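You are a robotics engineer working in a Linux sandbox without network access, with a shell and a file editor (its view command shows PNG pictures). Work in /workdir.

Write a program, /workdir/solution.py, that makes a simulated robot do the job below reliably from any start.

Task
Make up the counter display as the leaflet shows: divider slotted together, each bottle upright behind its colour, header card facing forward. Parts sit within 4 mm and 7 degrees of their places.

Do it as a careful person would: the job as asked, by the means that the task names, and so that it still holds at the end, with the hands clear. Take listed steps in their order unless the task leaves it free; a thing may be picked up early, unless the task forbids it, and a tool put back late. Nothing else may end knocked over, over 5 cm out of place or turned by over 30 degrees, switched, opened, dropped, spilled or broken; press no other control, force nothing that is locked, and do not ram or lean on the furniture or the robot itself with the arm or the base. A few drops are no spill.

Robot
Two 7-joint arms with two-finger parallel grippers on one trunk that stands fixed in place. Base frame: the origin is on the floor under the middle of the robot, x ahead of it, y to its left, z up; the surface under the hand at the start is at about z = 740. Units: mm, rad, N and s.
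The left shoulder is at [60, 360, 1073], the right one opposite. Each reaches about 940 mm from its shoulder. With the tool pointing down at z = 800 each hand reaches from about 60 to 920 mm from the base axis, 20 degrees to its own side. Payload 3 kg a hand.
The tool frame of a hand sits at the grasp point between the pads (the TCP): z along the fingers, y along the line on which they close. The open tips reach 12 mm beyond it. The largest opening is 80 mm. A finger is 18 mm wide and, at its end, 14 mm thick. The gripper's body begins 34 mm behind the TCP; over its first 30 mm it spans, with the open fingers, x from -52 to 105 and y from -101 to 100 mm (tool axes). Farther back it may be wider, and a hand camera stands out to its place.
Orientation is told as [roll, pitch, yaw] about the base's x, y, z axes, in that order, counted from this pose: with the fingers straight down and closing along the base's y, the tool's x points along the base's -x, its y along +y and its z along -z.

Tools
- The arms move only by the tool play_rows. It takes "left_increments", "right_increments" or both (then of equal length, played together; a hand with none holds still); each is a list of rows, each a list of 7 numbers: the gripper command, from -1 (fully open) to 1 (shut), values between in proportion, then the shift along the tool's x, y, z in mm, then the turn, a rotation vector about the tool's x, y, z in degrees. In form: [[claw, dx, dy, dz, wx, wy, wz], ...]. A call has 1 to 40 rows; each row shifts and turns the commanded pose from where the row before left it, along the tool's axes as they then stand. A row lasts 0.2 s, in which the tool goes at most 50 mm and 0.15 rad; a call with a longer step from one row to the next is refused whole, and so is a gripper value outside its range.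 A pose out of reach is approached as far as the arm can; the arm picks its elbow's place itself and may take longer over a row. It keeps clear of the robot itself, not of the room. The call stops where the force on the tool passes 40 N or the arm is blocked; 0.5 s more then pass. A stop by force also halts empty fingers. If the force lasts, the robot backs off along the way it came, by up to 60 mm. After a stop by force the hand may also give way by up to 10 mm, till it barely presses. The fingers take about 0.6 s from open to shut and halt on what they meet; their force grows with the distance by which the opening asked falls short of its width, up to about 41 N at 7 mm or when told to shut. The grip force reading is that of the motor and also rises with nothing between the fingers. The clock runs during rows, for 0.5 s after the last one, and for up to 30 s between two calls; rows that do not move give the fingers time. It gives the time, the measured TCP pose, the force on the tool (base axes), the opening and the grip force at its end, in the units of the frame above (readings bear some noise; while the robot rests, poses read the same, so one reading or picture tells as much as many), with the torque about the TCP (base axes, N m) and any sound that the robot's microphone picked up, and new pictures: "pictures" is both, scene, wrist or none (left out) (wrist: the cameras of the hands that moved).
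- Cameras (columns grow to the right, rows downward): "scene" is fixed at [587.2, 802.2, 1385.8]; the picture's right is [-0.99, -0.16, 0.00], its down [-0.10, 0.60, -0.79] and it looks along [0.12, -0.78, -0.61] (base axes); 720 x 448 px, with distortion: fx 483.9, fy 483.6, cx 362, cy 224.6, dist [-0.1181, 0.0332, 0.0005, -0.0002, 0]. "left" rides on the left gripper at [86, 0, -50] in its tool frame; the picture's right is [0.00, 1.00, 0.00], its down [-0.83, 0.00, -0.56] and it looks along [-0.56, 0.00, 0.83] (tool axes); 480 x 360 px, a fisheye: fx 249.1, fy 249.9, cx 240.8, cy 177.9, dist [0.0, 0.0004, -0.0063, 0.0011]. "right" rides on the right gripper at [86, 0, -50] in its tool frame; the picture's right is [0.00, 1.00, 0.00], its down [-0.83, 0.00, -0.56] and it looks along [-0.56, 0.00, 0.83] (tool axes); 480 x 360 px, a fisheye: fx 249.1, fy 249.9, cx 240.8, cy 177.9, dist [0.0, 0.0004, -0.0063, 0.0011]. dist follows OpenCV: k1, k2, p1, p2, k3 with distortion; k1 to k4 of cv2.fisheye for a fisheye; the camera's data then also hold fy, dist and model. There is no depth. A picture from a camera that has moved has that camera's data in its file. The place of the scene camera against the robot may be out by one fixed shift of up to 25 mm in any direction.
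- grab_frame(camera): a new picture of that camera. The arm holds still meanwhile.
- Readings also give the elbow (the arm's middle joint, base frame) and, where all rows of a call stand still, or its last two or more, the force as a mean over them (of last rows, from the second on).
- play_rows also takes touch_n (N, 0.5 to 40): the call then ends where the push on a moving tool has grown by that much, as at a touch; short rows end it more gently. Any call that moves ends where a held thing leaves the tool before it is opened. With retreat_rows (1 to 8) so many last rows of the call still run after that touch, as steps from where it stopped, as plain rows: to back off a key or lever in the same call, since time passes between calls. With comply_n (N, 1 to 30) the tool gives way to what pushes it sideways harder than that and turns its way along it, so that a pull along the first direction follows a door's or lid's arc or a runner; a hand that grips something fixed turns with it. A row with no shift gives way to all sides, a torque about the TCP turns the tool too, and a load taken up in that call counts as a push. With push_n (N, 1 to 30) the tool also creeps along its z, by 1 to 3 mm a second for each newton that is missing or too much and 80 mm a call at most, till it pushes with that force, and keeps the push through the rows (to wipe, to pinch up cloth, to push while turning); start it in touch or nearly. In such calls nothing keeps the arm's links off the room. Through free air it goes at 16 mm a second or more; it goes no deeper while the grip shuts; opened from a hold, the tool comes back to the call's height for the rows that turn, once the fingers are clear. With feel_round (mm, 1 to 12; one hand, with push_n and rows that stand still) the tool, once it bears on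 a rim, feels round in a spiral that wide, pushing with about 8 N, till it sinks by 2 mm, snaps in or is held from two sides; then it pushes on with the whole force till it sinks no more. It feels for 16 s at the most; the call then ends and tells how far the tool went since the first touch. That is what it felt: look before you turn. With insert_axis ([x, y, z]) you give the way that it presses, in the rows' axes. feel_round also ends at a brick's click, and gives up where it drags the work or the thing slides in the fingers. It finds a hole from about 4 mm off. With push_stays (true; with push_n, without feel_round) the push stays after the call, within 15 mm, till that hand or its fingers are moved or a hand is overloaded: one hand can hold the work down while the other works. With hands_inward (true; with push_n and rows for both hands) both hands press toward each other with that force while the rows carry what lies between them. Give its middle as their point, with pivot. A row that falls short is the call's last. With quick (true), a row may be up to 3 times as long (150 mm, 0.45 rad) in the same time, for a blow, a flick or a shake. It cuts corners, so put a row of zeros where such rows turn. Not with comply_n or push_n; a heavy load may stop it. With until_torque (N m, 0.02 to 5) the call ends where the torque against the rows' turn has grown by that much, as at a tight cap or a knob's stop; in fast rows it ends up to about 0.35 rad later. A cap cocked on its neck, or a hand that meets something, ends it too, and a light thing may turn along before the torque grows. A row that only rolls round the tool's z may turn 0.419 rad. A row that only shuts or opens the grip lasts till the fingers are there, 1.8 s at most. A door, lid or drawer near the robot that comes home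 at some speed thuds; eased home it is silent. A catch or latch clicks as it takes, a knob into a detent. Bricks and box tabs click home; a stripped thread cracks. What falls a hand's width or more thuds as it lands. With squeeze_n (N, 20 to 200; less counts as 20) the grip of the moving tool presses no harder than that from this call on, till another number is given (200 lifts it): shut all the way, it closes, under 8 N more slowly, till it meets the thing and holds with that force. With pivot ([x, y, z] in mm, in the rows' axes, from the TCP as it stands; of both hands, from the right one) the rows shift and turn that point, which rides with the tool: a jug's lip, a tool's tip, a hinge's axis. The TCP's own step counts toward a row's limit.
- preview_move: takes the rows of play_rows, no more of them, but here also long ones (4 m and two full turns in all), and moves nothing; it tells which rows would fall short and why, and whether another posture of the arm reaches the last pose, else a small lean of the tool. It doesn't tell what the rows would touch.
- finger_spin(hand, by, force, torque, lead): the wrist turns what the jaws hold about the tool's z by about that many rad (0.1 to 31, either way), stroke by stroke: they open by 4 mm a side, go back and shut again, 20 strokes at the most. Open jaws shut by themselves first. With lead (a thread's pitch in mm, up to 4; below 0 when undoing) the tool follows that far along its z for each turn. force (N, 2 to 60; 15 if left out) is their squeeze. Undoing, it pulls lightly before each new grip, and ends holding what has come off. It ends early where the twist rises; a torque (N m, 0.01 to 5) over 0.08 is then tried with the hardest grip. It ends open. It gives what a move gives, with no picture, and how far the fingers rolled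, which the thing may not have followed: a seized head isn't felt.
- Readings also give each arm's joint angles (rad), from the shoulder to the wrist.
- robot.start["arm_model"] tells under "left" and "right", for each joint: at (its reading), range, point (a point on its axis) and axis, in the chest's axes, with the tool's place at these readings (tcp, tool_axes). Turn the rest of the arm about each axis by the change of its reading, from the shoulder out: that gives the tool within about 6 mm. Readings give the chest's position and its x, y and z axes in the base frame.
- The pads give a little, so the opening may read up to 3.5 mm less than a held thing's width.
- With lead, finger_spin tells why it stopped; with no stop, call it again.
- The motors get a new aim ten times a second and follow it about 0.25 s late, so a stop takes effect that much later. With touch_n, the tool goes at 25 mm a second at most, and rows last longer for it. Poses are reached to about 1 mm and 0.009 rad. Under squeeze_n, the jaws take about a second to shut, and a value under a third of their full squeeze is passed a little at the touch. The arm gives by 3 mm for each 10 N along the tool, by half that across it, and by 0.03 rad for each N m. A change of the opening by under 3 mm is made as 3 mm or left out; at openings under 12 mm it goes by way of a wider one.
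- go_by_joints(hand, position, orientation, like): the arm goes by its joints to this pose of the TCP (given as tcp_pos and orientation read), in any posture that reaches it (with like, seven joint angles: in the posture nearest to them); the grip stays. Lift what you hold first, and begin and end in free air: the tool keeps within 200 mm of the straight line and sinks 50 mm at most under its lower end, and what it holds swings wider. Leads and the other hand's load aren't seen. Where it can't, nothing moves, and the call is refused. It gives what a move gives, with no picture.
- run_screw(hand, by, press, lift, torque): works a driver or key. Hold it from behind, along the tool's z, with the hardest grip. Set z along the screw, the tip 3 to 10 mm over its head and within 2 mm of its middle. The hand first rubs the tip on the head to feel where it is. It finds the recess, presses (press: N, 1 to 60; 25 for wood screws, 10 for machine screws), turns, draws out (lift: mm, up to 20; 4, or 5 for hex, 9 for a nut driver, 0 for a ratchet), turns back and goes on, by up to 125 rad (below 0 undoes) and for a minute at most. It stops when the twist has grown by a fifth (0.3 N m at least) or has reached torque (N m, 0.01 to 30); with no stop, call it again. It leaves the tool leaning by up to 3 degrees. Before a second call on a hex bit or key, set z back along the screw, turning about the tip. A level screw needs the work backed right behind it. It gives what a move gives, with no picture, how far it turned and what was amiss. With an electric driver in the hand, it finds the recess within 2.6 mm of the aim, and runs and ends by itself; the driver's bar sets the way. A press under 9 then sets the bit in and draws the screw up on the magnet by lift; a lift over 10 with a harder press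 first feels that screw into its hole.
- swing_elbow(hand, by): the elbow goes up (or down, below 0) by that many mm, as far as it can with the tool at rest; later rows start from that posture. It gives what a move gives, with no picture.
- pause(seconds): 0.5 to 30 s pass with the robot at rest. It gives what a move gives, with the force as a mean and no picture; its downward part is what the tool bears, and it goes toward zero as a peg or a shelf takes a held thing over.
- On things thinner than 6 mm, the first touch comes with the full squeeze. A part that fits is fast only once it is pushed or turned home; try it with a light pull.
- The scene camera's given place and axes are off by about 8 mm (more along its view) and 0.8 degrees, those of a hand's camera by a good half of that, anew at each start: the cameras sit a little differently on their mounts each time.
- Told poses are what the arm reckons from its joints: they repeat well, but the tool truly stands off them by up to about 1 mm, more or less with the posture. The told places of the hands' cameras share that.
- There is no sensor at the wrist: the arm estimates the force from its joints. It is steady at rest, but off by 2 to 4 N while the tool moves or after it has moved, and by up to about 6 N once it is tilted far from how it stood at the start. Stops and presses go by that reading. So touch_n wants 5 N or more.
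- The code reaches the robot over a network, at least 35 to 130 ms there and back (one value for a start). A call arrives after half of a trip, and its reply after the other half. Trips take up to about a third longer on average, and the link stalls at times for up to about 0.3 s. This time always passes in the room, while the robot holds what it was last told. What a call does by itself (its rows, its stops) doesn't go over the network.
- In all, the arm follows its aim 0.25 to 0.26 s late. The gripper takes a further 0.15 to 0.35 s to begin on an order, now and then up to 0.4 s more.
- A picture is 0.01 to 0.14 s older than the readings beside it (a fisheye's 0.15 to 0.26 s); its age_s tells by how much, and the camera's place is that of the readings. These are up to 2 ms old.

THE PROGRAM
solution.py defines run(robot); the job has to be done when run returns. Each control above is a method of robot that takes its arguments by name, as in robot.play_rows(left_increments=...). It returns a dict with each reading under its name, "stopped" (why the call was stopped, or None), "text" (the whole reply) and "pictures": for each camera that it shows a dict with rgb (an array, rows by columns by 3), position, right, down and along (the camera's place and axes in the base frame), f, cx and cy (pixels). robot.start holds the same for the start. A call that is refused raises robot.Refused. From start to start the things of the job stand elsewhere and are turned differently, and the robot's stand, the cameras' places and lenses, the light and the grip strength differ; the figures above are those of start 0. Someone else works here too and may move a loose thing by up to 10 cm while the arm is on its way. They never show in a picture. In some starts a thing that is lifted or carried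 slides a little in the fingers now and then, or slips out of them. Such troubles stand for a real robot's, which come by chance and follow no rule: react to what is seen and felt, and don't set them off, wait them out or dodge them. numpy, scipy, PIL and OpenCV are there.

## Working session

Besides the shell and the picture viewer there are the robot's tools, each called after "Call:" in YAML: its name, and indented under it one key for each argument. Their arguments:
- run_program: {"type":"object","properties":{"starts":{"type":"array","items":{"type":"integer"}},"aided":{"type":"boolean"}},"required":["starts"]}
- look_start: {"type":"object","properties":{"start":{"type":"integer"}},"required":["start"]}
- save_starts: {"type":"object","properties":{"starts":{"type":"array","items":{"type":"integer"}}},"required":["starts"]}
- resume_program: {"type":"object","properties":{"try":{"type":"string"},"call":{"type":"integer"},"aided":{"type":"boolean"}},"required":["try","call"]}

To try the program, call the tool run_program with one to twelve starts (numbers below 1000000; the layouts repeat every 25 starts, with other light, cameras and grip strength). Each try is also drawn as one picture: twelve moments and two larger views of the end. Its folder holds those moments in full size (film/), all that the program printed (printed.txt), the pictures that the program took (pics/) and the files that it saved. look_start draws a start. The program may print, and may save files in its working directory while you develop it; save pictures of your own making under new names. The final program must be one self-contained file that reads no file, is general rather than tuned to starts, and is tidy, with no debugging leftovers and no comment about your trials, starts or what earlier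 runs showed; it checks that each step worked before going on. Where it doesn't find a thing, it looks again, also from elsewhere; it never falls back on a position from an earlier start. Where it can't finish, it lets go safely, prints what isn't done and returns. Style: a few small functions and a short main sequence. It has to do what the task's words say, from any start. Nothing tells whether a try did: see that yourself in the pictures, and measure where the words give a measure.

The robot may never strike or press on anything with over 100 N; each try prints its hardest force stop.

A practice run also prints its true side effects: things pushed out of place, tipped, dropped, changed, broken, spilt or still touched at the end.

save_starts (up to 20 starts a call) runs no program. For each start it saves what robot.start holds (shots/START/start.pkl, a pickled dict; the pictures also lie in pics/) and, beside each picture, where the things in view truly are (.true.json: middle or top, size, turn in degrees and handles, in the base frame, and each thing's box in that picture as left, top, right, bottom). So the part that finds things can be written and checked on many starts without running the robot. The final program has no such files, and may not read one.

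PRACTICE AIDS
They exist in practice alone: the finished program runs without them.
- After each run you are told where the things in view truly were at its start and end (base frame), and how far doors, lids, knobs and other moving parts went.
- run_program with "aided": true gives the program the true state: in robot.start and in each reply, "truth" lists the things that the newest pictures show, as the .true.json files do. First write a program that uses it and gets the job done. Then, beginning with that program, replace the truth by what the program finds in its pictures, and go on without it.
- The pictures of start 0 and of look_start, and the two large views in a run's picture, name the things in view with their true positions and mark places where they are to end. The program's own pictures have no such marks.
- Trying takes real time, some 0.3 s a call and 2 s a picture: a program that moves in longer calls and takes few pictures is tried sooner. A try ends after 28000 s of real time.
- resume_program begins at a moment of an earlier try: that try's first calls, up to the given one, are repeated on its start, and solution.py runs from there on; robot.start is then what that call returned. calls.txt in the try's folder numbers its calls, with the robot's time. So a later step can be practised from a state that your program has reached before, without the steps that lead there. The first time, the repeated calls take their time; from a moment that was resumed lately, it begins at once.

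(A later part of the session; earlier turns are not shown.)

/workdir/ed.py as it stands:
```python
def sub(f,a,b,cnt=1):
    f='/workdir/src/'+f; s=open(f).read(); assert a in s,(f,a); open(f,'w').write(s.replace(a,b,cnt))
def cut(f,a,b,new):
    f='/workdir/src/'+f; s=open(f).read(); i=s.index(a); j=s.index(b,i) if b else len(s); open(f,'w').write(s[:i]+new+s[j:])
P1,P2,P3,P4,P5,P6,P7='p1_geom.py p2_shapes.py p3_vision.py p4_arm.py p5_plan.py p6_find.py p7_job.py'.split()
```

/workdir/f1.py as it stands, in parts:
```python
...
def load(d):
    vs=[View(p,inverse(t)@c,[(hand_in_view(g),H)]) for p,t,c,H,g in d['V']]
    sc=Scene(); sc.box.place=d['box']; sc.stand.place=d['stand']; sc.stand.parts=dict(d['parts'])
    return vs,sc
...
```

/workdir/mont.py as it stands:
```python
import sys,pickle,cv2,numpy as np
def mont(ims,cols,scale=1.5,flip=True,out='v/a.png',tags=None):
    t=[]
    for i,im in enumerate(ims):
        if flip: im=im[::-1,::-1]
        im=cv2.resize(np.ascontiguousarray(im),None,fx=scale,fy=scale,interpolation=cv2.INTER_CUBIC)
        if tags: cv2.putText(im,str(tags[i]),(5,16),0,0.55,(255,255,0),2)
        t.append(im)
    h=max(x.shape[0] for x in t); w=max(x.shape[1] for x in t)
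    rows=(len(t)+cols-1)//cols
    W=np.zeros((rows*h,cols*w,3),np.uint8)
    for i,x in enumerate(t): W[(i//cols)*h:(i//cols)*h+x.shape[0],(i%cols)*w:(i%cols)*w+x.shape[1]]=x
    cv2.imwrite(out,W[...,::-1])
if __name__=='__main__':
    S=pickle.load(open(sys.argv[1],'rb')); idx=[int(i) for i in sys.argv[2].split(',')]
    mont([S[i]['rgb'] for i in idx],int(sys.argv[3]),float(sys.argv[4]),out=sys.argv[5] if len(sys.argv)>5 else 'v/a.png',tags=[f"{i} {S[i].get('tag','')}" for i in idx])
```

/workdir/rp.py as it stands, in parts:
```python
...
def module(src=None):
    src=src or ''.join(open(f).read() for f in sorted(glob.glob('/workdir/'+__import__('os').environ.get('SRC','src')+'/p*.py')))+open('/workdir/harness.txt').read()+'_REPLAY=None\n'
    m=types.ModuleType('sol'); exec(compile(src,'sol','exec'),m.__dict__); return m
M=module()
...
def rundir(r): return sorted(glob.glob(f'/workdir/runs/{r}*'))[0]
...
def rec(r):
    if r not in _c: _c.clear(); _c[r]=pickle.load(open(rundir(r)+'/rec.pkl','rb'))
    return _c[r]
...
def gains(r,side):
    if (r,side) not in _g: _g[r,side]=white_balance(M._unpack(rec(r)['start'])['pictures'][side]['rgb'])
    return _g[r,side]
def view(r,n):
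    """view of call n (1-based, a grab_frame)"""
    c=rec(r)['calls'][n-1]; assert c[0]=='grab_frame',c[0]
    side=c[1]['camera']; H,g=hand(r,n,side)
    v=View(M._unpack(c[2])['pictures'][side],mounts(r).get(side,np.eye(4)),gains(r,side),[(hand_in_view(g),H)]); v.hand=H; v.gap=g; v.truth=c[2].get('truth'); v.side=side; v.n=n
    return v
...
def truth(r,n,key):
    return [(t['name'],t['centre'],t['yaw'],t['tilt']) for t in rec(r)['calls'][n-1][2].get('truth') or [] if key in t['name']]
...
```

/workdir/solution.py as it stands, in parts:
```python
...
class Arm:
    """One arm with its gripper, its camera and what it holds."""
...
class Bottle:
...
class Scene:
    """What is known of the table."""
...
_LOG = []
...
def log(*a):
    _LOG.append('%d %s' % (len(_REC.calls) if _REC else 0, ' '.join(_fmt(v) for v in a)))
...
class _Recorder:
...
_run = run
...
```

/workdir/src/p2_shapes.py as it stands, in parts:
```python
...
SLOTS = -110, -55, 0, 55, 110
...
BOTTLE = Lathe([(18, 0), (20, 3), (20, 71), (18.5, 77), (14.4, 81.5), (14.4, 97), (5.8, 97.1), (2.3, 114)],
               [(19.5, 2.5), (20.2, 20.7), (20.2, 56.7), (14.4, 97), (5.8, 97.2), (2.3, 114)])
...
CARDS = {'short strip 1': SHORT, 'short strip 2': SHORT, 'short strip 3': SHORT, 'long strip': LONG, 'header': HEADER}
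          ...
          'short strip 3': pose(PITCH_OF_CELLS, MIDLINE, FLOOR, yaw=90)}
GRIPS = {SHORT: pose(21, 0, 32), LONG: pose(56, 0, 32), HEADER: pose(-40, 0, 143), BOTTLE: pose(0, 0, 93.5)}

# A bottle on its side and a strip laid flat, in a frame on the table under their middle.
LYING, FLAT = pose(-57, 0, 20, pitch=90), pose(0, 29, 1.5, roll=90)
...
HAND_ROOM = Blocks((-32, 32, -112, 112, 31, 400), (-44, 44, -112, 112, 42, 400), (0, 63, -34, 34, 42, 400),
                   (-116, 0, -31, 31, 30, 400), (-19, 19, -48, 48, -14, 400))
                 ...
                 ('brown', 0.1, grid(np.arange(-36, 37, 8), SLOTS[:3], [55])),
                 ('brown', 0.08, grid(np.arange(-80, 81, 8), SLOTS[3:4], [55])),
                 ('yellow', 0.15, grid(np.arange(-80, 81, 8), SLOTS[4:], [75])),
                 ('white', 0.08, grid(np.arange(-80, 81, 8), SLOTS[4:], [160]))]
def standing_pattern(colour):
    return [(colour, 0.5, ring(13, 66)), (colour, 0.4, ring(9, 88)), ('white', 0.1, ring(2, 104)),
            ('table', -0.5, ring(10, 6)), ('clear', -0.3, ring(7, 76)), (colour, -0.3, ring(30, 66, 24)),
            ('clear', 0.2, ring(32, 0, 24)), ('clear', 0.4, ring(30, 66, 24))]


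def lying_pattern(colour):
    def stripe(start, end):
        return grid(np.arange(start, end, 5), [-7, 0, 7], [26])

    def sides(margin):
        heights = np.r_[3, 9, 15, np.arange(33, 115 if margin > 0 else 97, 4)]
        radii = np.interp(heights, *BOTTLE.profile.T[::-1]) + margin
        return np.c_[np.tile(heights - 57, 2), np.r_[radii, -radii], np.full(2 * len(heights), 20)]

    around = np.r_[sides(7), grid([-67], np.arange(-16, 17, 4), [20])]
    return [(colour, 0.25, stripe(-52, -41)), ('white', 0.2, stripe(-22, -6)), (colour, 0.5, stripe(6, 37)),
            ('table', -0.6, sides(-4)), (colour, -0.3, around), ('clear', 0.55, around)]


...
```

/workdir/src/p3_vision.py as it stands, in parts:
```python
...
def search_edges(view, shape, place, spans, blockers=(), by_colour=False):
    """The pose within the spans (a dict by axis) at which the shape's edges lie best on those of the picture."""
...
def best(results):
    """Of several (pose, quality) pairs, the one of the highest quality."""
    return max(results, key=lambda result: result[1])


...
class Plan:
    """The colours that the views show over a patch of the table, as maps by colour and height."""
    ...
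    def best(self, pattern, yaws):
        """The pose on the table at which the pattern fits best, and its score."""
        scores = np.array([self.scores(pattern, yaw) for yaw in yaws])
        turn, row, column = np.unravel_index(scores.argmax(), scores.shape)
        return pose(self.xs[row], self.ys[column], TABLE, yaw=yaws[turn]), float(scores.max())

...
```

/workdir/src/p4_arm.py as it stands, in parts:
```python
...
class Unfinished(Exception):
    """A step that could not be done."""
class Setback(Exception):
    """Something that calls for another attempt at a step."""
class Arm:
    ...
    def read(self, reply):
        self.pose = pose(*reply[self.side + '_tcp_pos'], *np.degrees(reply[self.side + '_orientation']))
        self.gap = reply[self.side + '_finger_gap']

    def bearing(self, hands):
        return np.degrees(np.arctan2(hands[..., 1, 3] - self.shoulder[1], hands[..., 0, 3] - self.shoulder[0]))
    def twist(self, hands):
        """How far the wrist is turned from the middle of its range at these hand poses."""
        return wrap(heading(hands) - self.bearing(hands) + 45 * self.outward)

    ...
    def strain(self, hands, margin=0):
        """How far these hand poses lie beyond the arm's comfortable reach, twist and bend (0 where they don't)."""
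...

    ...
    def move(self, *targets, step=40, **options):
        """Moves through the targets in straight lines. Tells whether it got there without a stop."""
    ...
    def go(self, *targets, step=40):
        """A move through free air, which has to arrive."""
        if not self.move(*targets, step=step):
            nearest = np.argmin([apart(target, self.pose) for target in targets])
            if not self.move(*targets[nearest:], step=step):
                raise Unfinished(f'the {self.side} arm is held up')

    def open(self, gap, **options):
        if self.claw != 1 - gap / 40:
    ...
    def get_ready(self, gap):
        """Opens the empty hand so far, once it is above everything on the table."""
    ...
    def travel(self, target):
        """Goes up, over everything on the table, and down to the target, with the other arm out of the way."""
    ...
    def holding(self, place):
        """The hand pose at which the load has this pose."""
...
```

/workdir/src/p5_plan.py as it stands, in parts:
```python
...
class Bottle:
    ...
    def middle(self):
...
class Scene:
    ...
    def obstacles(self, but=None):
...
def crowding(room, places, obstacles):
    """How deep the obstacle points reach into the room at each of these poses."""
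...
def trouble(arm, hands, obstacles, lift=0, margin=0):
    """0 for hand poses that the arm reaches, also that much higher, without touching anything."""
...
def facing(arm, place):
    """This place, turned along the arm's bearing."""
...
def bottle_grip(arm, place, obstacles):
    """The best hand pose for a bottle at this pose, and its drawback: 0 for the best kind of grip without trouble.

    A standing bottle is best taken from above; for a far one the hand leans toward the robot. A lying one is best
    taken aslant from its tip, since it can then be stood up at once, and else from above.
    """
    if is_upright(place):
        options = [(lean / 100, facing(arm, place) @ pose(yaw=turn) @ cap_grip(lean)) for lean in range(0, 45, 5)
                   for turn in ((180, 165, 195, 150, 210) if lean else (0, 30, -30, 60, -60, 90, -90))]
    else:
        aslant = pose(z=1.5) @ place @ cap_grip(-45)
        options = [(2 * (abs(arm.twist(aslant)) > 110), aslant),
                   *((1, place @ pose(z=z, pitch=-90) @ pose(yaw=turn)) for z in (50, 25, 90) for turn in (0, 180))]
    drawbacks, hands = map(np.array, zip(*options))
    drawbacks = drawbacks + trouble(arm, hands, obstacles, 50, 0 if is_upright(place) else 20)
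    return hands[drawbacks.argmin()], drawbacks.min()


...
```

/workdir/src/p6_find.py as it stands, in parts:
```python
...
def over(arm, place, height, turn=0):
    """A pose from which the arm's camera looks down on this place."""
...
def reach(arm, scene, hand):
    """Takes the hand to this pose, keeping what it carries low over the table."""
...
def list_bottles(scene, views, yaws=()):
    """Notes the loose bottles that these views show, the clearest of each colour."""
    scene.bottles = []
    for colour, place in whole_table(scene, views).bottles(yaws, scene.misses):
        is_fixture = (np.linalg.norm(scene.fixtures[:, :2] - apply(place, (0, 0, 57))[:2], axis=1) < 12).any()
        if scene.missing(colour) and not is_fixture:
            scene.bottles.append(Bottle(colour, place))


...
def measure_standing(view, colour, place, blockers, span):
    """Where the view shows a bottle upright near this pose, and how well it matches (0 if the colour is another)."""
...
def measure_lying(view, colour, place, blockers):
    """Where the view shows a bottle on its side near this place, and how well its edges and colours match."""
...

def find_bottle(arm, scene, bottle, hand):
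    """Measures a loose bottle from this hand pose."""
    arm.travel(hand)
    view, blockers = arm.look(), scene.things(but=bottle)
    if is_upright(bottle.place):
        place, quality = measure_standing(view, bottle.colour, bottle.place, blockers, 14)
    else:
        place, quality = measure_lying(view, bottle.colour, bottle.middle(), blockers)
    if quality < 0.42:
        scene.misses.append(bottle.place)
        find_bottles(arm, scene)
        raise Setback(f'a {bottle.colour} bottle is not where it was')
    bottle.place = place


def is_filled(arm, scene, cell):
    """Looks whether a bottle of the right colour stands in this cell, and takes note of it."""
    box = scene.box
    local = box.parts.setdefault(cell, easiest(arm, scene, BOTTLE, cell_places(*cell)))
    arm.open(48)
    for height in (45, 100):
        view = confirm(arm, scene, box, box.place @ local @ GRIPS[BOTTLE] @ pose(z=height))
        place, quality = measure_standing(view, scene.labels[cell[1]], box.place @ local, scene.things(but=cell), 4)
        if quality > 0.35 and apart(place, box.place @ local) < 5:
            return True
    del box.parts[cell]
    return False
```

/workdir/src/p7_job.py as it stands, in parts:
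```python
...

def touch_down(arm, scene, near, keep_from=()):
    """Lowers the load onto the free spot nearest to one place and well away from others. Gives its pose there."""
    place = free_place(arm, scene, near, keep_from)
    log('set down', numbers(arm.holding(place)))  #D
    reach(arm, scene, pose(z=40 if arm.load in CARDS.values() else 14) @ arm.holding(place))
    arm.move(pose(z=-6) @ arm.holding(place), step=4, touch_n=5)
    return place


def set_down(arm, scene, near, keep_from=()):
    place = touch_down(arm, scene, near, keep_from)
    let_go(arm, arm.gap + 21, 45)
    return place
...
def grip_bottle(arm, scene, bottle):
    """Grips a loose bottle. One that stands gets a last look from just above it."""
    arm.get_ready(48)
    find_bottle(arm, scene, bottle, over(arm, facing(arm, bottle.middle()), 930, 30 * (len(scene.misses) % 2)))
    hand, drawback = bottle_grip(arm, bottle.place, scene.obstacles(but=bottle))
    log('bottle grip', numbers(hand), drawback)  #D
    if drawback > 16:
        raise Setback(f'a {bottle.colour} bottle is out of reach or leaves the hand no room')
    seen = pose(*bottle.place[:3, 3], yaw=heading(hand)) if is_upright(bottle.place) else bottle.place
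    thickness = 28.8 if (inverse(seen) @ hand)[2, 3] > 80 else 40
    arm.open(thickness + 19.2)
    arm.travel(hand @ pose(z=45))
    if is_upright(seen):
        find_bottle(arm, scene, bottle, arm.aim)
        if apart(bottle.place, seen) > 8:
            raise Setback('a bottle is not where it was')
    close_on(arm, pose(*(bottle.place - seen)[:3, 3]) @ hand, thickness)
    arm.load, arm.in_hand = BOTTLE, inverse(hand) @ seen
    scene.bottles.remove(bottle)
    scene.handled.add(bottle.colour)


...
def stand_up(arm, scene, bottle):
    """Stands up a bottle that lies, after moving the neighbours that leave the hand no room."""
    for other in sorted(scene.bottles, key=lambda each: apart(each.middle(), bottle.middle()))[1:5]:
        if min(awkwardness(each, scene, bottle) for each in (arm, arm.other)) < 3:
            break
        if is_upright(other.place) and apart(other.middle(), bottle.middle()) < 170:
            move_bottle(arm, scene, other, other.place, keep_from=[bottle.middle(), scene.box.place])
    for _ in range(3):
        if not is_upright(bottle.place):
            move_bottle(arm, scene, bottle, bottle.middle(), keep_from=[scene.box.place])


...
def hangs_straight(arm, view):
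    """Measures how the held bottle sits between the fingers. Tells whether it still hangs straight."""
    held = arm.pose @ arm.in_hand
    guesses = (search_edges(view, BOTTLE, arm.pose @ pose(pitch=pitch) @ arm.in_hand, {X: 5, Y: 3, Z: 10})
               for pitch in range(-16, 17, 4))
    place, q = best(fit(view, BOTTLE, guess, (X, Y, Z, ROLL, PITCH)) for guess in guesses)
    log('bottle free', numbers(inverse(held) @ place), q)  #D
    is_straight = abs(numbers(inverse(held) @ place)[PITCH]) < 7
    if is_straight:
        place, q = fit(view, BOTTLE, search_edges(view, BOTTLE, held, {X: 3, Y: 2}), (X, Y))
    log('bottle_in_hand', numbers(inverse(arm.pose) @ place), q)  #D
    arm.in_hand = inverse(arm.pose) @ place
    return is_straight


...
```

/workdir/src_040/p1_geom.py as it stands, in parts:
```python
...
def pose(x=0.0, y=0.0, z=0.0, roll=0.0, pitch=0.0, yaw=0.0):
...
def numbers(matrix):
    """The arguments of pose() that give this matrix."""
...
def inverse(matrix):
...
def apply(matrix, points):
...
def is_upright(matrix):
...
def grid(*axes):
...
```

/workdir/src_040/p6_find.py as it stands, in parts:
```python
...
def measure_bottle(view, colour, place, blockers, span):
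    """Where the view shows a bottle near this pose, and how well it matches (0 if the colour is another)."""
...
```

```bash
cd /workdir; python - <<'E'
from ed import *
sub(P2,"""                 ('brown', 0.08, grid(np.arange(-80, 81, 8), SLOTS[3:4], [55])),
                 ('yellow', 0.15, grid""","""                 ('brown', -0.25, grid(np.arange(-36, 37, 8), SLOTS[:3], [130])),
                 ('brown', 0.08, grid(np.arange(-80, 81, 8), SLOTS[3:4], [55])),
                 ('yellow', 0.25, grid""")
E
python t48.py bal | head -2; W=200 ./lg 041_start28 296 330;  W=200 ./lg 041_start31 486 526 all | cut -c1-200 | grep -v seen; W=200 ./lg 041_start39 400 443 all| cut -c1-200 | grep -v -e seen -e swing
```

```text
bal stand mean 0.76 [(34, (0.65)), (9, (0.66)), (16, (0.69)), (36, (0.71)), (12, (0.72))]
bal false mean 0.48 [(6, (0.51)), (36, (0.51)), (11, (0.5)), (26, (0.5)), (18, (0.5))]
298 bottle free [0.4 0.0 1.3 -0.1 -0.3 0.0] 0.74
298 bottle_in_hand [0.7 0.1 -93.5 0.0 0.0 -0.0] 0.61
300 FORCED (0 1) (655.80 20.20 1001.10)
300   r [617.4 73.2 967.5 0.0 0.0 174.7] e [-43.1 49.2 33.6 0.1 0.1 -55.6] g 0.00 F (0.50 1.30 -0.90) the held thing left the tool (forced)
300 SETBACK something slipped out of the right hand
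319   seen white [490.0 -215.0]  1.64
319   seen pink [510.0 -335.0]  1.61
319   seen blue [575.0 -330.0]  1.59
319   seen purple [575.0 -230.0]  1.57
319   seen blue [495.0 -130.0]  1.56
319   seen orange [715.0 -260.0]  1.54
319   seen pink [775.0 -320.0]  1.49
319   seen white [740.0 -5.0] 290 1.21
319   seen white [775.0 -170.0] 100 1.09
319   seen white [800.0 165.0] 70 1.02
325   lying white [742.2 -9.3] 1.26 0.70
325 bottle grip [728.7 19.7 760.0 0.0 0.0 -64.9] 21.96
325 SETBACK a white bottle is out of reach or leaves the hand no room
329   lying white [742.4 -9.2] 1.26 0.66
329 bottle grip [728.7 19.8 760.0 0.0 0.0 -64.7] 22.08
329 SETBACK a white bottle is out of reach or leaves the hand no room
488   r swing [720.0 -100.0 1080.0 0.0 0.0 -30.0] e [0.4 -1.1 0.0 0.0 0.0 -0.0] 
491   r swing [480.0 -100.0 1080.0 0.0 0.0 -30.0] e [-0.1 0.1 0.1 -0.1 -0.1 -0.0] 
494   r swing [670.7 -0.2 1060.0 0.0 0.0 90.5] e [0.5 -0.6 0.0 0.3 0.0 0.2] 
497   r swing [670.7 -0.2 1060.0 0.0 0.0 -78.5] e [-0.0 0.2 -0.2 -0.2 0.2 0.2] 
499 SETBACK a white bottle is not where it was
500   r [670.9 -0.1 1059.8 -0.2 0.2 -78.3] e [0.1 -0.0 0.1 0.0 0.0 0.0] g 47.70 F (1.90 1.40 1.20) 
501   r swing [807.7 -158.3 990.0 0.0 0.0 45.1] e [0.4 -0.4 0.4 -0.1 0.1 -0.1] 
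502   r [816.7 -155.8 930.0 0.0 0.0 45.1] e [0.2 0.4 0.2 0.2 -0.2 0.3] g 47.70 F (1.10 -0.20 0.90) 
504   bottle white [819.1 -159.7] 0.81 0.63
504 bottle grip [819.1 -159.7 833.5 0.0 0.0 14.8] 0.00
505   r [807.6 -158.2 990.0 0.0 -0.0 45.2] e [-0.5 0.2 -0.5 0.1 -0.1 0.2] g 47.70 F (0.70 1.20 -0.40) 
506   r swing [810.0 -162.1 990.0 0.0 0.0 14.8] e [0.6 0.2 0.0 -0.1 0.1 -0.2] 
507   r [819.1 -159.7 878.5 0.0 0.0 14.8] e [-0.3 -0.4 -0.2 -0.1 0.1 0.0] g 47.70 F (1.80 1.60 0.10) 
509   bottle white [818.4 -159.7] 0.73 0.62
510   r [818.4 -159.7 878.5 0.0 0.0 14.8] e [-0.0 1.0 0.0 -0.1 0.0 -0.1] g 47.70 F (2.10 2.60 0.10) 
511   r [818.4 -159.7 833.5 0.0 0.0 14.8] e [0.1 0.5 -0.7 0.4 -0.1 0.0] g 47.70 F (1.30 0.00 1.10) 
512   r [818.4 -159.6 833.3 0.1 -0.0 14.8] e [0.2 0.3 -0.3 0.3 -0.1 0.0] g 27.90 F (1.60 0.70 1.00) 
513   r [818.4 -159.5 848.5 0.2 -0.1 14.8] e [-0.1 0.2 -1.0 0.2 0.1 0.0] g 27.90 F (0.50 0.30 0.90) 
515 bottle free [0.6 -0.4 3.1 -0.5 -3.1 -0.0] 0.65
515 bottle_in_hand [-1.5 -0.1 -93.5 0.0 0.0 -0.0] 0.47
516   r [687.3 -28.9 967.5 0.0 0.0 115.7] e [0.1 0.5 0.4 -0.1 0.2 0.1] g 27.90 F (0.50 1.80 1.00) 
518 confirm box [670.8 -0.0 70.8] moved [0.1 -0.1 0.1] 0.92
518 bottle free [2.3 -2.0 1.3 -0.9 0.1 -0.0] 0.59
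518 bottle_in_hand [1.4 -1.5 -93.5 0.0 0.0 -0.0] 0.42
519   r [687.4 -32.0 907.5 0.0 0.0 115.8] e [-0.8 -4.5 21.7 -2.6 0.3 -0.2] g 28.20 F (1.00 -2.40 32.90) ASTRAY
520   r [687.4 -32.0 907.5 0.0 0.0 115.8] e [-1.1 -5.7 22.6 -2.8 0.2 0.2] g 28.20 F (0.50 -0.50 14.20) stopped in row 1 (right hand): the force on the tool passed its limit at 50 N (the readings are f
520 STOPPED the right arm is held up
520 set down [698.5 -221.7 833.5 0.0 0.0 100.9]
521   r [698.5 -221.7 847.5 0.0 0.0 100.9] e [-0.1 1.6 -1.3 0.1 0.1 0.0] g 28.20 F (0.80 0.50 1.50) 
522   r [698.5 -221.7 827.5 0.0 0.0 100.9] e [-0.7 0.2 5.1 0.1 0.1 0.0] g 27.90 F (1.00 0.30 3.60) TOUCH 5
523   r [698.4 -222.4 832.6 0.1 0.1 100.9] e [0.0 -0.0 0.0 -0.0 0.0 -0.0] g 49.00 F (0.90 0.40 3.80) 
524   r [698.5 -222.3 877.6 0.1 0.1 100.9] e [0.4 1.1 -0.5 0.1 0.0 -0.0] g 49.00 F (-0.40 1.20 -0.30) 
525   r [698.2 -222.2 990.0 0.1 0.1 100.9] e [-0.1 1.0 0.4 -0.0 0.0 -0.0] g 49.00 F (0.30 0.80 1.60) 
526   r swing [400.0 -500.0 1060.0 0.0 0.0 0.0] e [0.1 -0.6 -0.7 0.1 -0.1 0.0] 
526 cpu 73.76
400   bottle blue [556.0 -176.2] 0.79 0.75
401   r [556.0 -176.2 878.6 0.0 0.0 20.3] e [0.3 0.2 0.5 0.2 -0.1 0.1] g 48.60 F (0.80 0.20 0.40) 
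402   r [556.0 -176.2 833.5 0.0 0.0 20.3] e [0.6 0.2 0.3 0.2 -0.1 0.1] g 48.60 F (-0.30 -0.90 3.30) 
403   r [556.1 -176.1 833.6 0.0 -0.0 20.4] e [0.5 0.1 0.2 0.1 -0.1 0.0] g 27.70 F (-0.30 -0.80 3.30) 
404   r [556.2 -176.0 848.5 0.1 -0.1 20.4] e [0.0 0.0 0.1 0.1 -0.1 -0.1] g 27.70 F (0.90 -1.40 -2.10) 
406 bottle free [-0.7 -0.0 -0.5 -1.0 0.1 0.0] 0.81
406 bottle_in_hand [-0.9 0.7 -93.5 -0.0 0.0 -0.0] 0.63
407   r [711.0 5.3 967.5 0.0 0.0 29.2] e [-0.2 -0.9 -0.8 0.0 0.2 -0.1] g 27.70 F (0.60 -0.40 0.40) 
409 confirm box [636.2 6.3 -16.6] moved [-3.1 0.1 -0.8] 0.97
409 bottle free [0.1 -0.2 0.8 -0.4 0.0 0.0] 0.62
409 bottle_in_hand [-0.3 0.9 -93.5 -0.0 0.0 0.0] 0.57
410   r [707.5 4.7 907.5 0.0 0.0 28.4] e [-0.6 -0.3 0.6 -0.0 0.1 0.2] g 27.70 F (-2.00 -0.80 -0.40) 
412 confirm box [635.8 6.6 -16.6] moved [-0.5 0.1 -0.0] 0.95
412 bottle free [-0.9 -1.3 -0.7 -1.0 0.5 -0.0] 0.81
412 bottle_in_hand [-1.0 0.4 -93.5 -0.0 0.0 -0.0] 0.68
413   r [707.5 5.7 841.5 0.0 0.0 28.4] e [-0.3 -0.1 0.1 0.0 0.1 -0.3] g 27.70 F (-0.60 -2.20 -0.40) 
414   r [707.5 5.7 832.5 0.0 0.0 28.4] e [0.1 0.1 5.2 0.0 0.1 -0.3] g 27.70 F (-0.30 -1.10 0.60) TOUCH 5
414 seated [-0.1 0.1 0.2 0.0 0.1 -0.3]
415   r [707.5 5.8 837.7 0.0 0.1 28.1] e [-0.8 -0.8 0.1 -0.0 0.0 0.0] g 40.00 F (0.10 -0.60 0.80) 
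416   r [707.5 5.6 882.7 0.0 0.1 28.1] e [-1.2 -0.3 -0.6 -0.0 0.0 0.0] g 40.00 F (1.60 -1.60 0.00) 
417   r [707.3 5.4 882.6 0.0 0.1 28.1] e [-0.8 -0.1 -0.4 -0.0 0.0 0.0] g 47.90 F (1.60 -1.60 -0.20) 
419 confirm box [635.6 6.8 -16.5] moved [-0.2 0.1 0.1] 0.94
419   bottle blue [706.6 4.9] 0.80 0.75
420   r [707.1 5.3 990.0 0.0 0.1 28.1] e [-0.5 -0.3 -0.0 -0.0 -0.1 0.0] g 47.90 F (0.00 -1.80 1.30) 
422   r [610.0 -245.0 930.0 0.0 0.0 11.8] e [-0.2 -0.4 -0.5 -0.1 0.0 0.1] g 47.90 F (-1.60 -2.00 2.00) 
424   bottle white [606.0 -241.0] 0.71 1.00
424 bottle grip [606.0 -241.0 833.5 0.0 0.0 12.3] 0.00
425   r [606.0 -241.0 878.5 0.0 0.0 12.3] e [-1.2 -0.4 -0.3 -0.1 0.0 -0.4] g 47.90 F (-0.40 -1.90 1.70) 
427   bottle white [605.4 -241.1] 0.67 1.00
428   r [605.4 -241.1 878.4 0.0 0.0 12.3] e [-0.5 -0.6 -0.1 -0.1 0.0 -0.4] g 47.90 F (-0.20 -1.90 1.70) 
429   r [605.4 -241.1 833.5 0.0 0.0 12.3] e [-0.3 -0.2 0.2 0.1 -0.1 0.0] g 47.90 F (0.30 -0.30 1.20) 
430   r [605.4 -241.2 833.5 0.0 -0.0 12.3] e [-0.3 -0.0 0.2 0.2 -0.2 0.0] g 27.70 F (0.20 0.00 1.30) 
431   r [605.3 -241.2 848.5 0.1 -0.1 12.3] e [0.2 0.3 -0.8 0.0 -0.0 0.0] g 27.70 F (0.90 -1.20 -0.20) 
433 bottle free [-3.2 -0.1 7.0 -1.0 3.5 0.0] 0.62
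433 bottle_in_hand [2.2 1.2 -93.5 0.0 0.0 -0.0] 0.56
434   r [618.0 29.5 967.5 0.0 0.0 28.5] e [0.2 0.4 0.4 0.4 0.0 0.1] g 9.00 F (0.50 -0.50 2.10) 
436 confirm box [636.3 6.5 -16.6] moved [0.7 -0.1 -0.1] 0.93
436 bottle free [-21.3 3.1 9.0 0.8 13.2 0.0] 0.50
436 bottle_in_hand [-19.1 4.3 -84.5 0.8 13.2 0.0] 0.50
436 set down [531.7 242.4 826.6 -0.9 -13.2 45.9]
437   r [531.7 242.4 840.6 -0.9 -13.2 45.9] e [7.7 0.5 17.0 0.2 -0.9 -0.2] g 7.60 F (0.80 -0.40 26.30) ASTRAY
438   r [531.7 242.4 840.6 -0.9 -13.2 45.9] e [7.8 0.6 13.2 0.2 -1.1 -0.1] g 9.00 F (-0.20 -2.20 2.70) stopped in row 1 (right hand): the force on the tool passed its limit at 40 N (the readings are f
438 STOPPED the right arm is held up
438 set down [531.7 242.4 826.6 -0.9 -13.2 46.2]
439   r [531.7 242.4 840.6 -0.9 -13.2 46.2] e [6.0 0.4 13.4 -0.1 -1.0 -0.2] g 9.00 F (1.50 0.10 21.70) ASTRAY
440   r [531.7 242.4 840.6 -0.9 -13.2 46.2] e [5.2 0.7 10.7 0.6 -0.3 0.1] g 10.40 F (-1.60 1.70 36.40) ASTRAY
440 STOPPED the right arm is held up
441   r [532.9 244.9 990.0 -0.3 -13.5 46.3] e [-8.8 -0.2 -25.0 -0.6 1.4 0.0] g 10.10 F (-0.90 -0.20 1.20) ASTRAY
442   r [532.9 244.9 990.0 -0.3 -13.5 46.3] e [-0.1 0.0 0.3 -0.0 -0.2 -0.1] g 10.10 F (1.10 -1.40 -0.30) 
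443   r [400.0 -500.0 1060.0 0.0 0.0 0.0] e [1.4 0.6 0.0 0.1 -0.2 0.2] g 10.10 F (-0.10 -1.00 -0.20) 
443 cpu 44.51
```

```bash
cd /workdir; for f in $(grep -l "slipped out of the right" runs/0[2-4]*/log.txt); do python - $f <<'E'
import sys,re
L=open(sys.argv[1]).read().split('\n')
for i,l in enumerate(L):
    if 'SETBACK something slipped out of the right' in l and not any('FORCED' in x for x in L[i-3:i]):
        g=[x for x in L[:i] if 'bottle grip' in x or '  bottle ' in x][-1]; mv=L[i-1]
        b=[x for x in L[:i] if 'confirm box' in x][-1]
        v=lambda s,k=0:[float(t) for t in re.findall(r'\[([^\]]*)\]',s)[k].split()]
        try:
            aim,e=v(mv),v(mv,1); import numpy as np
            c,s=np.cos(np.radians(aim[5])),np.sin(np.radians(aim[5])); at=np.array(aim[:3])+[c*e[0]-s*e[1],s*e[0]+c*e[1],e[2]]
            print(sys.argv[1][5:-8],l.split()[0],'calls after grip',int(l.split()[0])-int(g.split()[0]),'from pick %.0f'%np.hypot(*(at[:2]-v(g)[:2])),'from box %.0f'%np.hypot(*(at[:2]-v(b)[:2])),'z %.0f'%at[2])
        except Exception as ex: print(sys.argv[1],mv[:80])
E
done; echo; grep -c "" runs/0[2-4]*/log.txt | wc -l; grep -h "^[0-9]*   r .* g [1-9]\.[0-9]* F\|^[0-9]*   r .* g 1[0-9]\.[0-9]* F" -l runs/0[2-4]*/log.txt | head -50 | tr '\n' ' '
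```

```text
020_start24 434 calls after grip 9 from pick 303 from box 135 z 964
022_start3 434 calls after grip 4 from pick 316 from box 132 z 964
022_start3 507 calls after grip 4 from pick 68 from box 273 z 843
022_start3 612 calls after grip 4 from pick 40 from box 412 z 920
022_start7 637 calls after grip 4 from pick 254 from box 164 z 851
025_start10 453 calls after grip 4 from pick 140 from box 148 z 863
025_start12 314 calls after grip 4 from pick 116 from box 122 z 912
025_start8 344 calls after grip 4 from pick 177 from box 140 z 913
037_start25 316 calls after grip 7 from pick 83 from box 167 z 848
037_start45 452 calls after grip 7 from pick 125 from box 144 z 963
040_start31 557 calls after grip 7 from pick 34 from box 153 z 904
041_start30 364 calls after grip 4 from pick 150 from box 433 z 888
041_start30 741 calls after grip 7 from pick 79 from box 154 z 905
041_start30 790 calls after grip 7 from pick 20 from box 215 z 836

83
runs/020_start3/log.txt runs/020_start5/log.txt runs/021_start3/log.txt runs/021_start9/log.txt runs/022_start3/log.txt runs/025_start19/log.txt runs/026_start5/log.txt runs/031_start3/log.txt runs/034_start3/log.txt runs/037_start28/log.txt runs/037_start45/log.txt runs/040_start28/log.txt runs/040_start30/log.txt runs/041_start28/log.txt runs/041_start30/log.txt runs/041_start39/log.txt 
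```

```bash
cd /workdir; cat > t49.py <<'E'
from rp import *
def full_state(r,n):
    m=module(open(rundir(r)+'/solution.py').read()); old=rec(r); got={}
    f=m.make_up_display
    def g(l,rr,sc): got['s']=l,rr,sc; f(l,rr,sc)
    m.make_up_display=g; m._REC=m._Recorder(None,old,n); m.attempt=lambda robot,step,*a:step(*a)
    try: m._run(m._REC)
    except m._End: pass
    l,rr,o=got['s']; names={m.SHORT:'SHORT',m.LONG:'LONG',m.HEADER:'HEADER',m.BOTTLE:'BOTTLE',None:'None'}
    return dict(arms=[dict(mount=a.mount,claw=a.claw,load=names[a.load],in_hand=a.in_hand,aim=a.aim,pose=a.pose,gap=a.gap,gains=gains(r,a.side)) for a in (l,rr)],
      holders=[{k:getattr(h,k) for k in('place','home','settled','parts','shifted')} for h in(o.box,o.stand)],
      bottles=[(b.colour,b.place) for b in o.bottles],scene={k:getattr(o,k) for k in('labels','spots','fixtures','homes','handled','misses','bounds','slots') if hasattr(o,k)},
      start={k:v for k,v in old['start'].items() if k!='pictures'})
def load_state(f):
    d=pickle.load(open(f,'rb'))
    class R: start={**d['start'],'pictures':{k:{'rgb':np.full((9,9,3),(89,116,95),np.uint8)} for k in('left','right')}}
    left,right,scene=Arm(R,'left'),Arm(R,'right'),Scene(); left.other,right.other=right,left
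    for a,s in zip((left,right),d['arms']): a.__dict__.update(s); a.load=eval(s['load'])
    for h,s in zip((scene.box,scene.stand),d['holders']): h.__dict__.update(s)
    scene.__dict__.update(d['scene']); scene.bottles=[Bottle(*b) for b in d['bottles']]
    return left,right,scene
if __name__=='__main__':
    for a in sys.argv[1:]:
        r,n=a.split(':'); pickle.dump(full_state(r,int(n)),open(f'st_{r}_{n}.pkl','wb'))
E
export OMP_NUM_THREADS=1; python t49.py 041_start28:326 041_start30:622 > /dev/null & python t49.py 041_start30:836 >/dev/null; wait; ls st_041*; W=150 ./lg 041_start30 317 900 | grep -v -e "seen [a-z]* \[[-0-9. ]*\]  " -e "bottle free" -e "in_hand" -e confirm | head -90
```

```text
st_041_start28_326.pkl
st_041_start30_622.pkl
st_041_start30_836.pkl
317 FORCED (0 3) (682.70 -137.50 1000.20)
317   r [737.8 -59.6 967.5 0.0 0.0 27.1] e [-84.6 -44.1 32.7 -0.2 0.1 -6.6] g 0.00 F (-1.00 -0.60 -1.90) the held thing left the tool (forced)
317 SETBACK something slipped out of the right hand
336   seen blue [670.0 -260.0] 200 1.27
336   seen white [945.0 130.0] 260 1.09
336   seen white [965.0 -185.0] 110 1.05
336   seen white [960.0 -60.0] 250 1.03
341   bottle orange [697.3 -292.5] 0.78 0.75
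341 bottle grip [697.3 -292.5 833.5 0.0 0.0 6.0] 0.00
344   bottle orange [697.5 -292.5] 0.75 0.75
347 set down [750.0 -465.0 833.5 0.0 0.0 -8.6]
357   bottle white [584.6 -330.3] 0.73 1.00
357 bottle grip [584.6 -330.3 833.5 0.0 0.0 3.2] 0.00
360   bottle white [584.7 -330.4] 0.63 1.00
363 set down [585.0 -480.0 833.5 0.0 0.0 -12.8]
364   r [585.0 -480.0 847.5 0.0 0.0 -12.8] e [0.1 -0.7 40.3 0.1 -0.2 0.1] g 0.00 F (-1.20 0.00 0.10) stopped in row 16 (right hand): the held thing le
364 SETBACK something slipped out of the right hand
384   seen blue [670.0 -260.0] 200 1.33
384   seen white [550.0 385.0] 280 1.10
384   seen white [945.0 130.0] 260 1.08
384   seen white [965.0 -185.0] 110 1.06
384   seen white [955.0 -65.0] 260 1.01
389   bottle purple [723.9 -380.7] 0.69 0.76
389 bottle grip [723.9 -380.7 833.5 0.0 0.0 -1.8] 0.00
392   bottle purple [723.9 -380.6] 0.71 0.75
395 set down [810.0 -435.0 833.5 0.0 0.0 -5.7]
405   lying blue [668.2 -260.1] 1.42 0.68
405 bottle grip [674.6 -257.3 760.0 0.0 0.0 -156.4] 1.00
412 set down [680.5 -289.3 760.0 0.0 0.0 142.0]
422   lying blue [673.4 -284.4] 1.37 0.66
422 bottle grip [642.3 -260.2 761.5 0.0 45.0 142.2] 0.00
428 set down [676.1 -286.0 836.3 0.0 -45.0 139.4]
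439   lying white [505.0 443.2] 0.62 0.31
459   seen white [855.0 -315.0] 310 1.16
459   seen white [945.0 125.0] 260 1.10
459   seen white [970.0 -190.0] 110 1.06
459   seen white [960.0 -65.0] 260 1.00
479   seen white [945.0 125.0] 260 1.08
479   seen white [970.0 -190.0] 110 1.06
479   seen white [865.0 -320.0] 320 1.00
479   seen white [960.0 -65.0] 260 1.00
479 SETBACK a white bottle is not where it was
484   bottle white [837.9 -295.8] 0.79 1.00
484 bottle grip [837.9 -295.8 833.5 0.0 0.0 4.7] 0.00
489   bottle white [837.7 -295.5] 0.67 0.96
492 set down [645.0 -345.0 833.5 0.0 0.0 1.5]
502   bottle orange [925.8 -313.4] 0.84 0.81
502 bottle grip [925.8 -313.4 836.4 0.0 30.0 -176.9] 0.30
507   bottle orange [926.2 -313.9] 0.81 1.00
510 set down [810.0 -570.0 836.4 0.0 30.0 164.4]
520   bottle purple [809.7 -434.6] 0.65 0.82
520 bottle grip [809.7 -434.6 833.5 0.0 0.0 -5.7] 0.00
525   bottle purple [809.9 -434.5] 0.66 0.75
528 set down [750.0 -540.0 833.5 0.0 0.0 -14.6]
538   lying white [956.9 -226.1] 0.60 0.17
558   seen white [945.0 130.0] 260 1.09
558   seen white [965.0 -185.0] 110 1.05
558   seen white [960.0 -60.0] 250 1.03
577   seen white [945.0 130.0] 260 1.10
577   seen white [980.0 -215.0] 310 1.05
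577 SETBACK a white bottle is not where it was
596   seen white [945.0 130.0] 260 1.07
596   seen white [965.0 -185.0] 110 1.05
596   seen white [955.0 -65.0] 260 1.01
615   seen white [945.0 125.0] 260 1.09
615   seen white [970.0 -185.0] 110 1.06
615   seen white [1005.0 -740.0] 100 1.01
615   seen white [960.0 -60.0] 260 1.00
621   lying white [997.8 -771.1] 1.15 0.30
621 bottle grip [986.2 -733.5 761.5 0.0 45.0 107.2] 172.84
621 SETBACK a white bottle is out of reach or leaves the hand no room
641   seen white [770.0 385.0] 80 1.09
641   seen white [555.0 335.0] 240 1.07
641   seen white [945.0 130.0] 260 1.07
641   seen white [965.0 -185.0] 110 1.06
641   seen white [685.0 360.0] 320 1.06
641   seen white [650.0 345.0] 210 1.05
641   seen white [635.0 280.0] 320 1.03
647   lying white [815.0 342.0] 0.47 0.61
667   seen white [945.0 125.0] 260 1.09
667   seen white [970.0 -190.0] 110 1.05
667   seen white [960.0 -70.0] 260 1.01
686   seen white [945.0 125.0] 260 1.09
686   seen white [970.0 -185.0] 110 1.06
686   seen white [960.0 -65.0] 260 1.02
686 SETBACK a white bottle is not where it was
704   seen white [945.0 130.0] 260 1.08
704   seen white [965.0 -185.0] 110 1.06
704   seen white [960.0 -60.0] 250 1.01
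723   seen white [945.0 125.0] 260 1.09
```

```bash
cd /workdir; cat > t50.py <<'E'
from t49 import *
for f in ('st_041_start28_326.pkl','st_041_start30_836.pkl'):
    left,right,scene=load_state(f)
    b=[b for b in scene.bottles if not is_upright(b.place)][0]; ob=scene.obstacles(but=b)
    print(f,b.colour,b.middle()[:3,3],b.place[:3,2],numbers(scene.box.place),[o.place[:2,3].round() for o in scene.bottles])
    for arm in (right,left):
        res=[]
        for z in (50,25,90):
          for turn in (0,180):
            for p,r in ((0,0),(25,0),(40,0),(0,18),(0,-18),(25,18),(25,-18)):
                h=b.place@pose(z=z,pitch=-90)@pose(yaw=turn)@pose(roll=r,pitch=p)@pose(z=7 if r else 0)
                low=ob[ob[:,2]>h[2,3]-45]
                res.append((float(trouble(arm,h,ob,50,20)),z,turn,p,r,float(crowding(HAND_ROOM,h,low)),float(arm.strain(pose(z=50)@h,20))))
        print(arm.side,[np.round(x).astype(int).tolist() for x in sorted(res)[:5]])
E
python t50.py
```

```text
st_041_start28_326.pkl white [742.22  -9.25 760.  ] [ 0.42 -0.91  0.  ] [616.96 102.84 740.     0.     0.   129.75] [array([ 490., -215.]), array([ 510., -335.]), array([ 575., -330.]), array([ 575., -230.]), array([ 495., -130.]), array([ 715., -260.]), array([ 775., -320.]), array([718.,  42.])]
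right [[3, 50, 180, 0, -18, 3, 0], [7, 90, 180, 25, -18, 7, 0], [9, 50, 0, 0, 18, 9, 0], [12, 25, 0, 25, 18, 12, 0], [14, 90, 0, 0, 18, 14, 0]]
left [[9, 50, 0, 0, 18, 9, 0], [19, 50, 180, 0, -18, 3, 17], [20, 25, 0, 0, 18, 20, 0], [21, 25, 0, 0, 0, 21, 0], [24, 90, 0, 0, 18, 14, 3]]
st_041_start30_836.pkl blue [ 922.   -211.93  760.  ] [-0.59  0.8   0.  ] [666.65 -56.05 740.     0.     0.   -17.85] [array([ 605., -410.]), array([ 645., -350.]), array([ 695., -495.]), array([ 810., -500.]), array([ 750., -540.]), array([ 745., -460.]), array([ 956., -258.])]
right [[26, 90, 0, 25, -18, 0, 16], [42, 50, 0, 25, -18, 0, 32], [48, 90, 180, 0, 18, 0, 41], [48, 90, 0, 0, -18, 0, 41], [54, 25, 0, 25, -18, 1, 43]]
left [[160, 90, 0, 25, -18, 0, 152], [170, 90, 0, 40, 0, 2, 144], [182, 90, 0, 25, 0, 6, 169], [198, 50, 0, 25, -18, 0, 189], [219, 50, 0, 40, 0, 16, 180]]
```

```bash
cd /workdir; cat > e9.py <<'E'
from ed import *
sub(P5,'''        options = [(2 * (abs(arm.twist(aslant)) > 110), aslant),
                   *((1, place @ pose(z=z, pitch=-90) @ pose(yaw=turn)) for z in (50, 25, 90) for turn in (0, 180))]
''','''        options = [(2 * (abs(arm.twist(aslant)) > 110), aslant)]
        for z, turn, roll, pitch in grid([50, 25, 90], [0, 180], [0, 18, -18], [0, 25]):
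            hand = place @ pose(z=z, pitch=-90) @ pose(roll=roll, pitch=pitch, yaw=turn) @ pose(z=0.4 * abs(roll))
            options.append((1 + (abs(roll) + pitch) / 50, hand))
''')
sub(P5,"since it can then be stood up at once, and else from above.","since it can then be stood up at once, and else from above, leaning clear of its neighbours.")
sub(P4,'''        self.gap = reply[self.side + '_finger_gap']
''','''        self.gap = reply[self.side + '_finger_gap']
        self.is_blocked = bool(reply.get('stopped')) or np.linalg.norm(reply[self.side + '_ft_force']) > 15
''')
sub(P4,'''            if not self.move(*targets[nearest:], step=step):
                raise Unfinished(''','''            if self.is_blocked or not self.move(*targets[nearest:], step=step):
                raise Setback(''')
sub(P7,'''    reach(arm, scene, pose(z=40 if arm.load in CARDS.values() else 14) @ arm.holding(place))
    arm.move(pose(z=-6) @ arm.holding(place), step=4, touch_n=5)
    return place


def set_down(arm, scene, near, keep_from=()):
    place = touch_down(arm, scene, near, keep_from)
''','''    reach(arm, scene, pose(z=40 if arm.load in CARDS.values() else 26) @ arm.holding(place))
    arm.move(pose(z=-6) @ arm.holding(place), step=4, touch_n=5)
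''')
sub(P7,'''def touch_down(arm, scene, near, keep_from=()):
    """Lowers the load onto the free spot nearest''','''def set_down(arm, scene, near, keep_from):
    """Puts the load on the free spot nearest''')
sub(P7,'''    held = arm.pose @ arm.in_hand
    guesses = (search_edges(view, BOTTLE''','''    if arm.gap < 20:
        arm.in_hand = inverse(NOZZLE_GRIP)
        return False
    held = arm.pose @ arm.in_hand
    guesses = (search_edges(view, BOTTLE''')
sub(P7,"Tells whether it still hangs straight.","Tells whether it still hangs straight, by its cap.")
sub(P2,"BOTTLE: pose(0, 0, 93.5)}\n","BOTTLE: pose(0, 0, 93.5)}\nNOZZLE_GRIP = pose(0, 0, 110)\n")
sub(P7,'''    """Stands up a bottle that lies, after moving the neighbours that leave the hand no room."""
''','''    """Stands up a bottle that lies, after moving the neighbours that leave the hand no room."""
    find_bottle(min(arm, arm.other, key=lambda each: each.strain(facing(each, bottle.place))), scene, bottle)
''')
sub(P7,'''    arm.get_ready(48)
    find_bottle(arm, scene, bottle, over(arm, facing(arm, bottle.middle()), 930, 30 * (len(scene.misses) % 2)))
''','''    find_bottle(arm, scene, bottle)
''')
sub(P7,"find_bottle(arm, scene, bottle, arm.aim)","measure_bottle(arm, scene, bottle)")
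sub(P6,'''def find_bottle(arm, scene, bottle, hand):
    """Measures a loose bottle from this hand pose."""
    arm.travel(hand)
''','''def measure_bottle(arm, scene, bottle):
    """Measures a loose bottle from where the hand is."""
''')
sub(P6,'''def is_filled(''','''def find_bottle(arm, scene, bottle):
    arm.get_ready(48)
    arm.travel(over(arm, facing(arm, bottle.middle()), 930, 30 * (len(scene.misses) % 2)))
    measure_bottle(arm, scene, bottle)


def is_filled(''')
sub(P6,"axis=1) < 12).any()","axis=1) < (12 if is_upright(place) else 40)).any()")
sub(P2,"            ('table', -0.6, sides(-4)), (colour","            ('table', -0.6, sides(-4)), ('clear', -0.2, sides(-9)), (colour")
E
python e9.py; grep -n "touch_down\|set_down(" src/*.py; python t41.py | head -20; python t41.py all | grep -c "ly"; python t39.py | awk '{print $4}' | tr '\n' ' '
```

```text
src/p7_job.py:22:def set_down(arm, scene, near, keep_from):
src/p7_job.py:403:    bottle.place = set_down(arm, scene, near, keep_from)
src/p7_job.py:437:        bottle.place = set_down(arm, scene, bottle.place, keep_from=[scene.box.place])
src/p7_job.py:475:    scene.bottles.append(Bottle(scene.labels[cell[1]], set_down(arm, scene, arm.pose, keep_from=[box.place])))
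src/p7_job.py:540:        set_down(arm, scene, arm.pose, keep_from=[scene.box.place])
0
1.48 1.44 1.41 1.46 1.44 1.45 1.43 1.44 1.04 1.36 1.40 1.45 1.42 1.36 1.36 1.35 1.38 1.36 1.22 1.40 1.44 1.42 1.41 1.44 Traceback (most recent call last):
  File "/workdir/t41.py", line 16, in <module>
    found=Plan(vs,lo,hi,5).bottles(range(0,360,15))
TypeError: Plan.bottles() missing 1 required positional argument: 'misses'
Traceback (most recent call last):
  File "/workdir/t41.py", line 16, in <module>
    found=Plan(vs,lo,hi,5).bottles(range(0,360,15))
TypeError: Plan.bottles() missing 1 required positional argument: 'misses'
```

```bash
cd /workdir; export OMP_NUM_THREADS=1; python t40.py far3.pkl 041_start30 041_start28 >/dev/null & python t40.py far4.pkl 041_start38 >/dev/null; wait; cat > t41.py <<'E'
from rp import *
D=sum((pickle.load(open(f,'rb')) for f in sys.argv[1:]),[])
seen=set()
for r,n,fr,un,T,spots,fix,box in D:
    vs=[view(r,f) for f in fr]
    for v,u in zip(vs,un): v.unexplained=np.unpackbits(u).reshape(360,480).astype(np.float32)
    M._LOG.clear()
    found=Plan(vs,spots[0]-130-(0,120*(r<'041')),spots[-1]+130,5).bottles(range(0,360,10),[])
    s=''
    for (c,p),q in zip(found,[l.split()[-1] for l in M._LOG]):
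        mid=apply(p,(0,0,57)); key=(r,c,tuple((mid[:2]/50).round()))
        if is_upright(p) or np.linalg.norm(fix[:,:2]-mid[:2],axis=1).min()<40 or key in seen: continue
        seen.add(key); s+=' | %s %s %s'%(c,mid[:2].round(),q)
    if s: print(r[:3]+r[9:],n,s)
E
python t41.py far1.pkl far4.pkl > o0.txt & python t41.py far2.pkl far3.pkl > o1.txt; wait; cat o0.txt o1.txt
```

```text
04028 412  | white [760. 510.] 1.10 | white [555. 375.] 1.03
04029 234  | white [478. 365.] 1.09 | white [383. 330.] 1.01
04029 325  | white [728. 400.] 1.09
04030 290  | white [770. 380.] 1.01
04030 379  | white [ 630. -225.] 1.35
04030 490  | white [545. 340.] 1.04
04030 607  | orange [ 825. -275.] 1.18
04030 638  | orange [ 820. -270.] 1.20
04031 368  | blue [690. 145.] 1.07 | white [745. 535.] 1.03 | white [685. 360.] 1.02
04031 542  | white [690. 140.] 1.02
04031 577  | white [ 585. -255.] 1.23
04031 698  | white [605. 415.] 1.00
04031 884  | orange [ 825. -375.] 1.16
04031 1104  | white [600. 470.] 1.04
04138 276  | white [840. 440.] 1.05 | white [550. 355.] 1.00
04138 339  | orange [ 600. -190.] 1.30
04036 317  | white [635.  10.] 1.10 | white [630. 430.] 1.08 | white [550. 365.] 1.00
04036 342  | white [895. 470.] 1.02
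04038 276  | white [835. 440.] 1.03 | white [550. 330.] 1.02
04038 365  | white [ 685. -120.] 1.22
04038 464  | pink [ 640. -475.] 1.18
04038 763  | white [800. 425.] 1.04
04130 301  | white [765. 375.] 1.01
04130 336  | blue [ 670. -260.] 1.23
04130 384  | white [545. 340.] 1.04
04130 459  | white [ 855. -315.] 1.16
04130 761  | blue [ 735. -170.] 1.29
04130 810  | blue [ 925. -215.] 1.06
04130 829  | blue [ 930. -220.] 1.02
04128 319  | white [740.  -5.] 1.18
```

```bash
cd /workdir; cat > t51.py <<'E'
from rp import *
U=[];Ly=[]
for d in sorted(glob.glob('runs/04[01]*')):
    r=d.split('/')[1]; L=open(d+'/log.txt').read().split('\n'); done=set(); cnt=0
    for l in L:
        if '   bottle ' not in l and '   lying ' not in l: continue
        n=int(l.split()[0]); col=l.split()[2]
        if n in done: continue
        done.add(n); v=view(r,n)
        if not 920<v.hand[2,3]<940: continue
        T=[t for t in truth(r,n,col+' display') if 700<t[1][2]<799 and np.hypot(*(v.hand[:2,3]-t[1][:2]))<60]
        if not T: continue
        t=T[0]; ly=t[3]>60
        if not ly:
            cnt+=1
            if cnt>3: continue
        c=np.array(t[1][:2]); P=Plan([v],c-120,c+120,2)
        p,s=P.best(standing_pattern(col),[0]); p2,q=measure_standing(v,col,p,(),8)
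        p3,q3=measure_lying(v,col,pose(*c),())
        (Ly if ly else U).append((round(s,2),round(q,2),round(q3,2)))
print('standing',sorted(U,key=lambda e:-e[2])[:8],'min q',sorted(U,key=lambda e:e[1])[:4],len(U))
print('lying',sorted(Ly,key=lambda e:-e[1])[:8],'min',sorted(Ly,key=lambda e:e[2])[:4],len(Ly))
E
python t51.py
```

```text
standing [(1.36, 0.77, 0.7), (1.4, 0.83, 0.66), (1.35, 0.74, 0.64), (1.41, 0.78, 0.63), (1.41, 0.71, 0.62), (1.4, 0.51, 0.61), (1.36, 0.58, 0.6), (1.38, 0.56, 0.6)] min q [(1.4, 0.51, 0.61), (1.36, 0.51, 0.3), (1.37, 0.52, 0.15), (1.38, 0.56, 0.6)] 36
lying [(1.15, 0.53, 0.93), (1.15, 0.45, 0.94), (1.16, 0.44, 1.01), (1.11, 0.43, 0.97), (1.15, 0.42, 0.95), (1.07, 0.41, 0.83), (0.94, 0.41, 1.13), (0.9, 0.41, 1.02)] min [(1.0, 0.19, 0.6), (0.99, 0.22, 0.73), (0.95, 0.16, 0.78), (1.11, 0.0, 0.83)] 45
```

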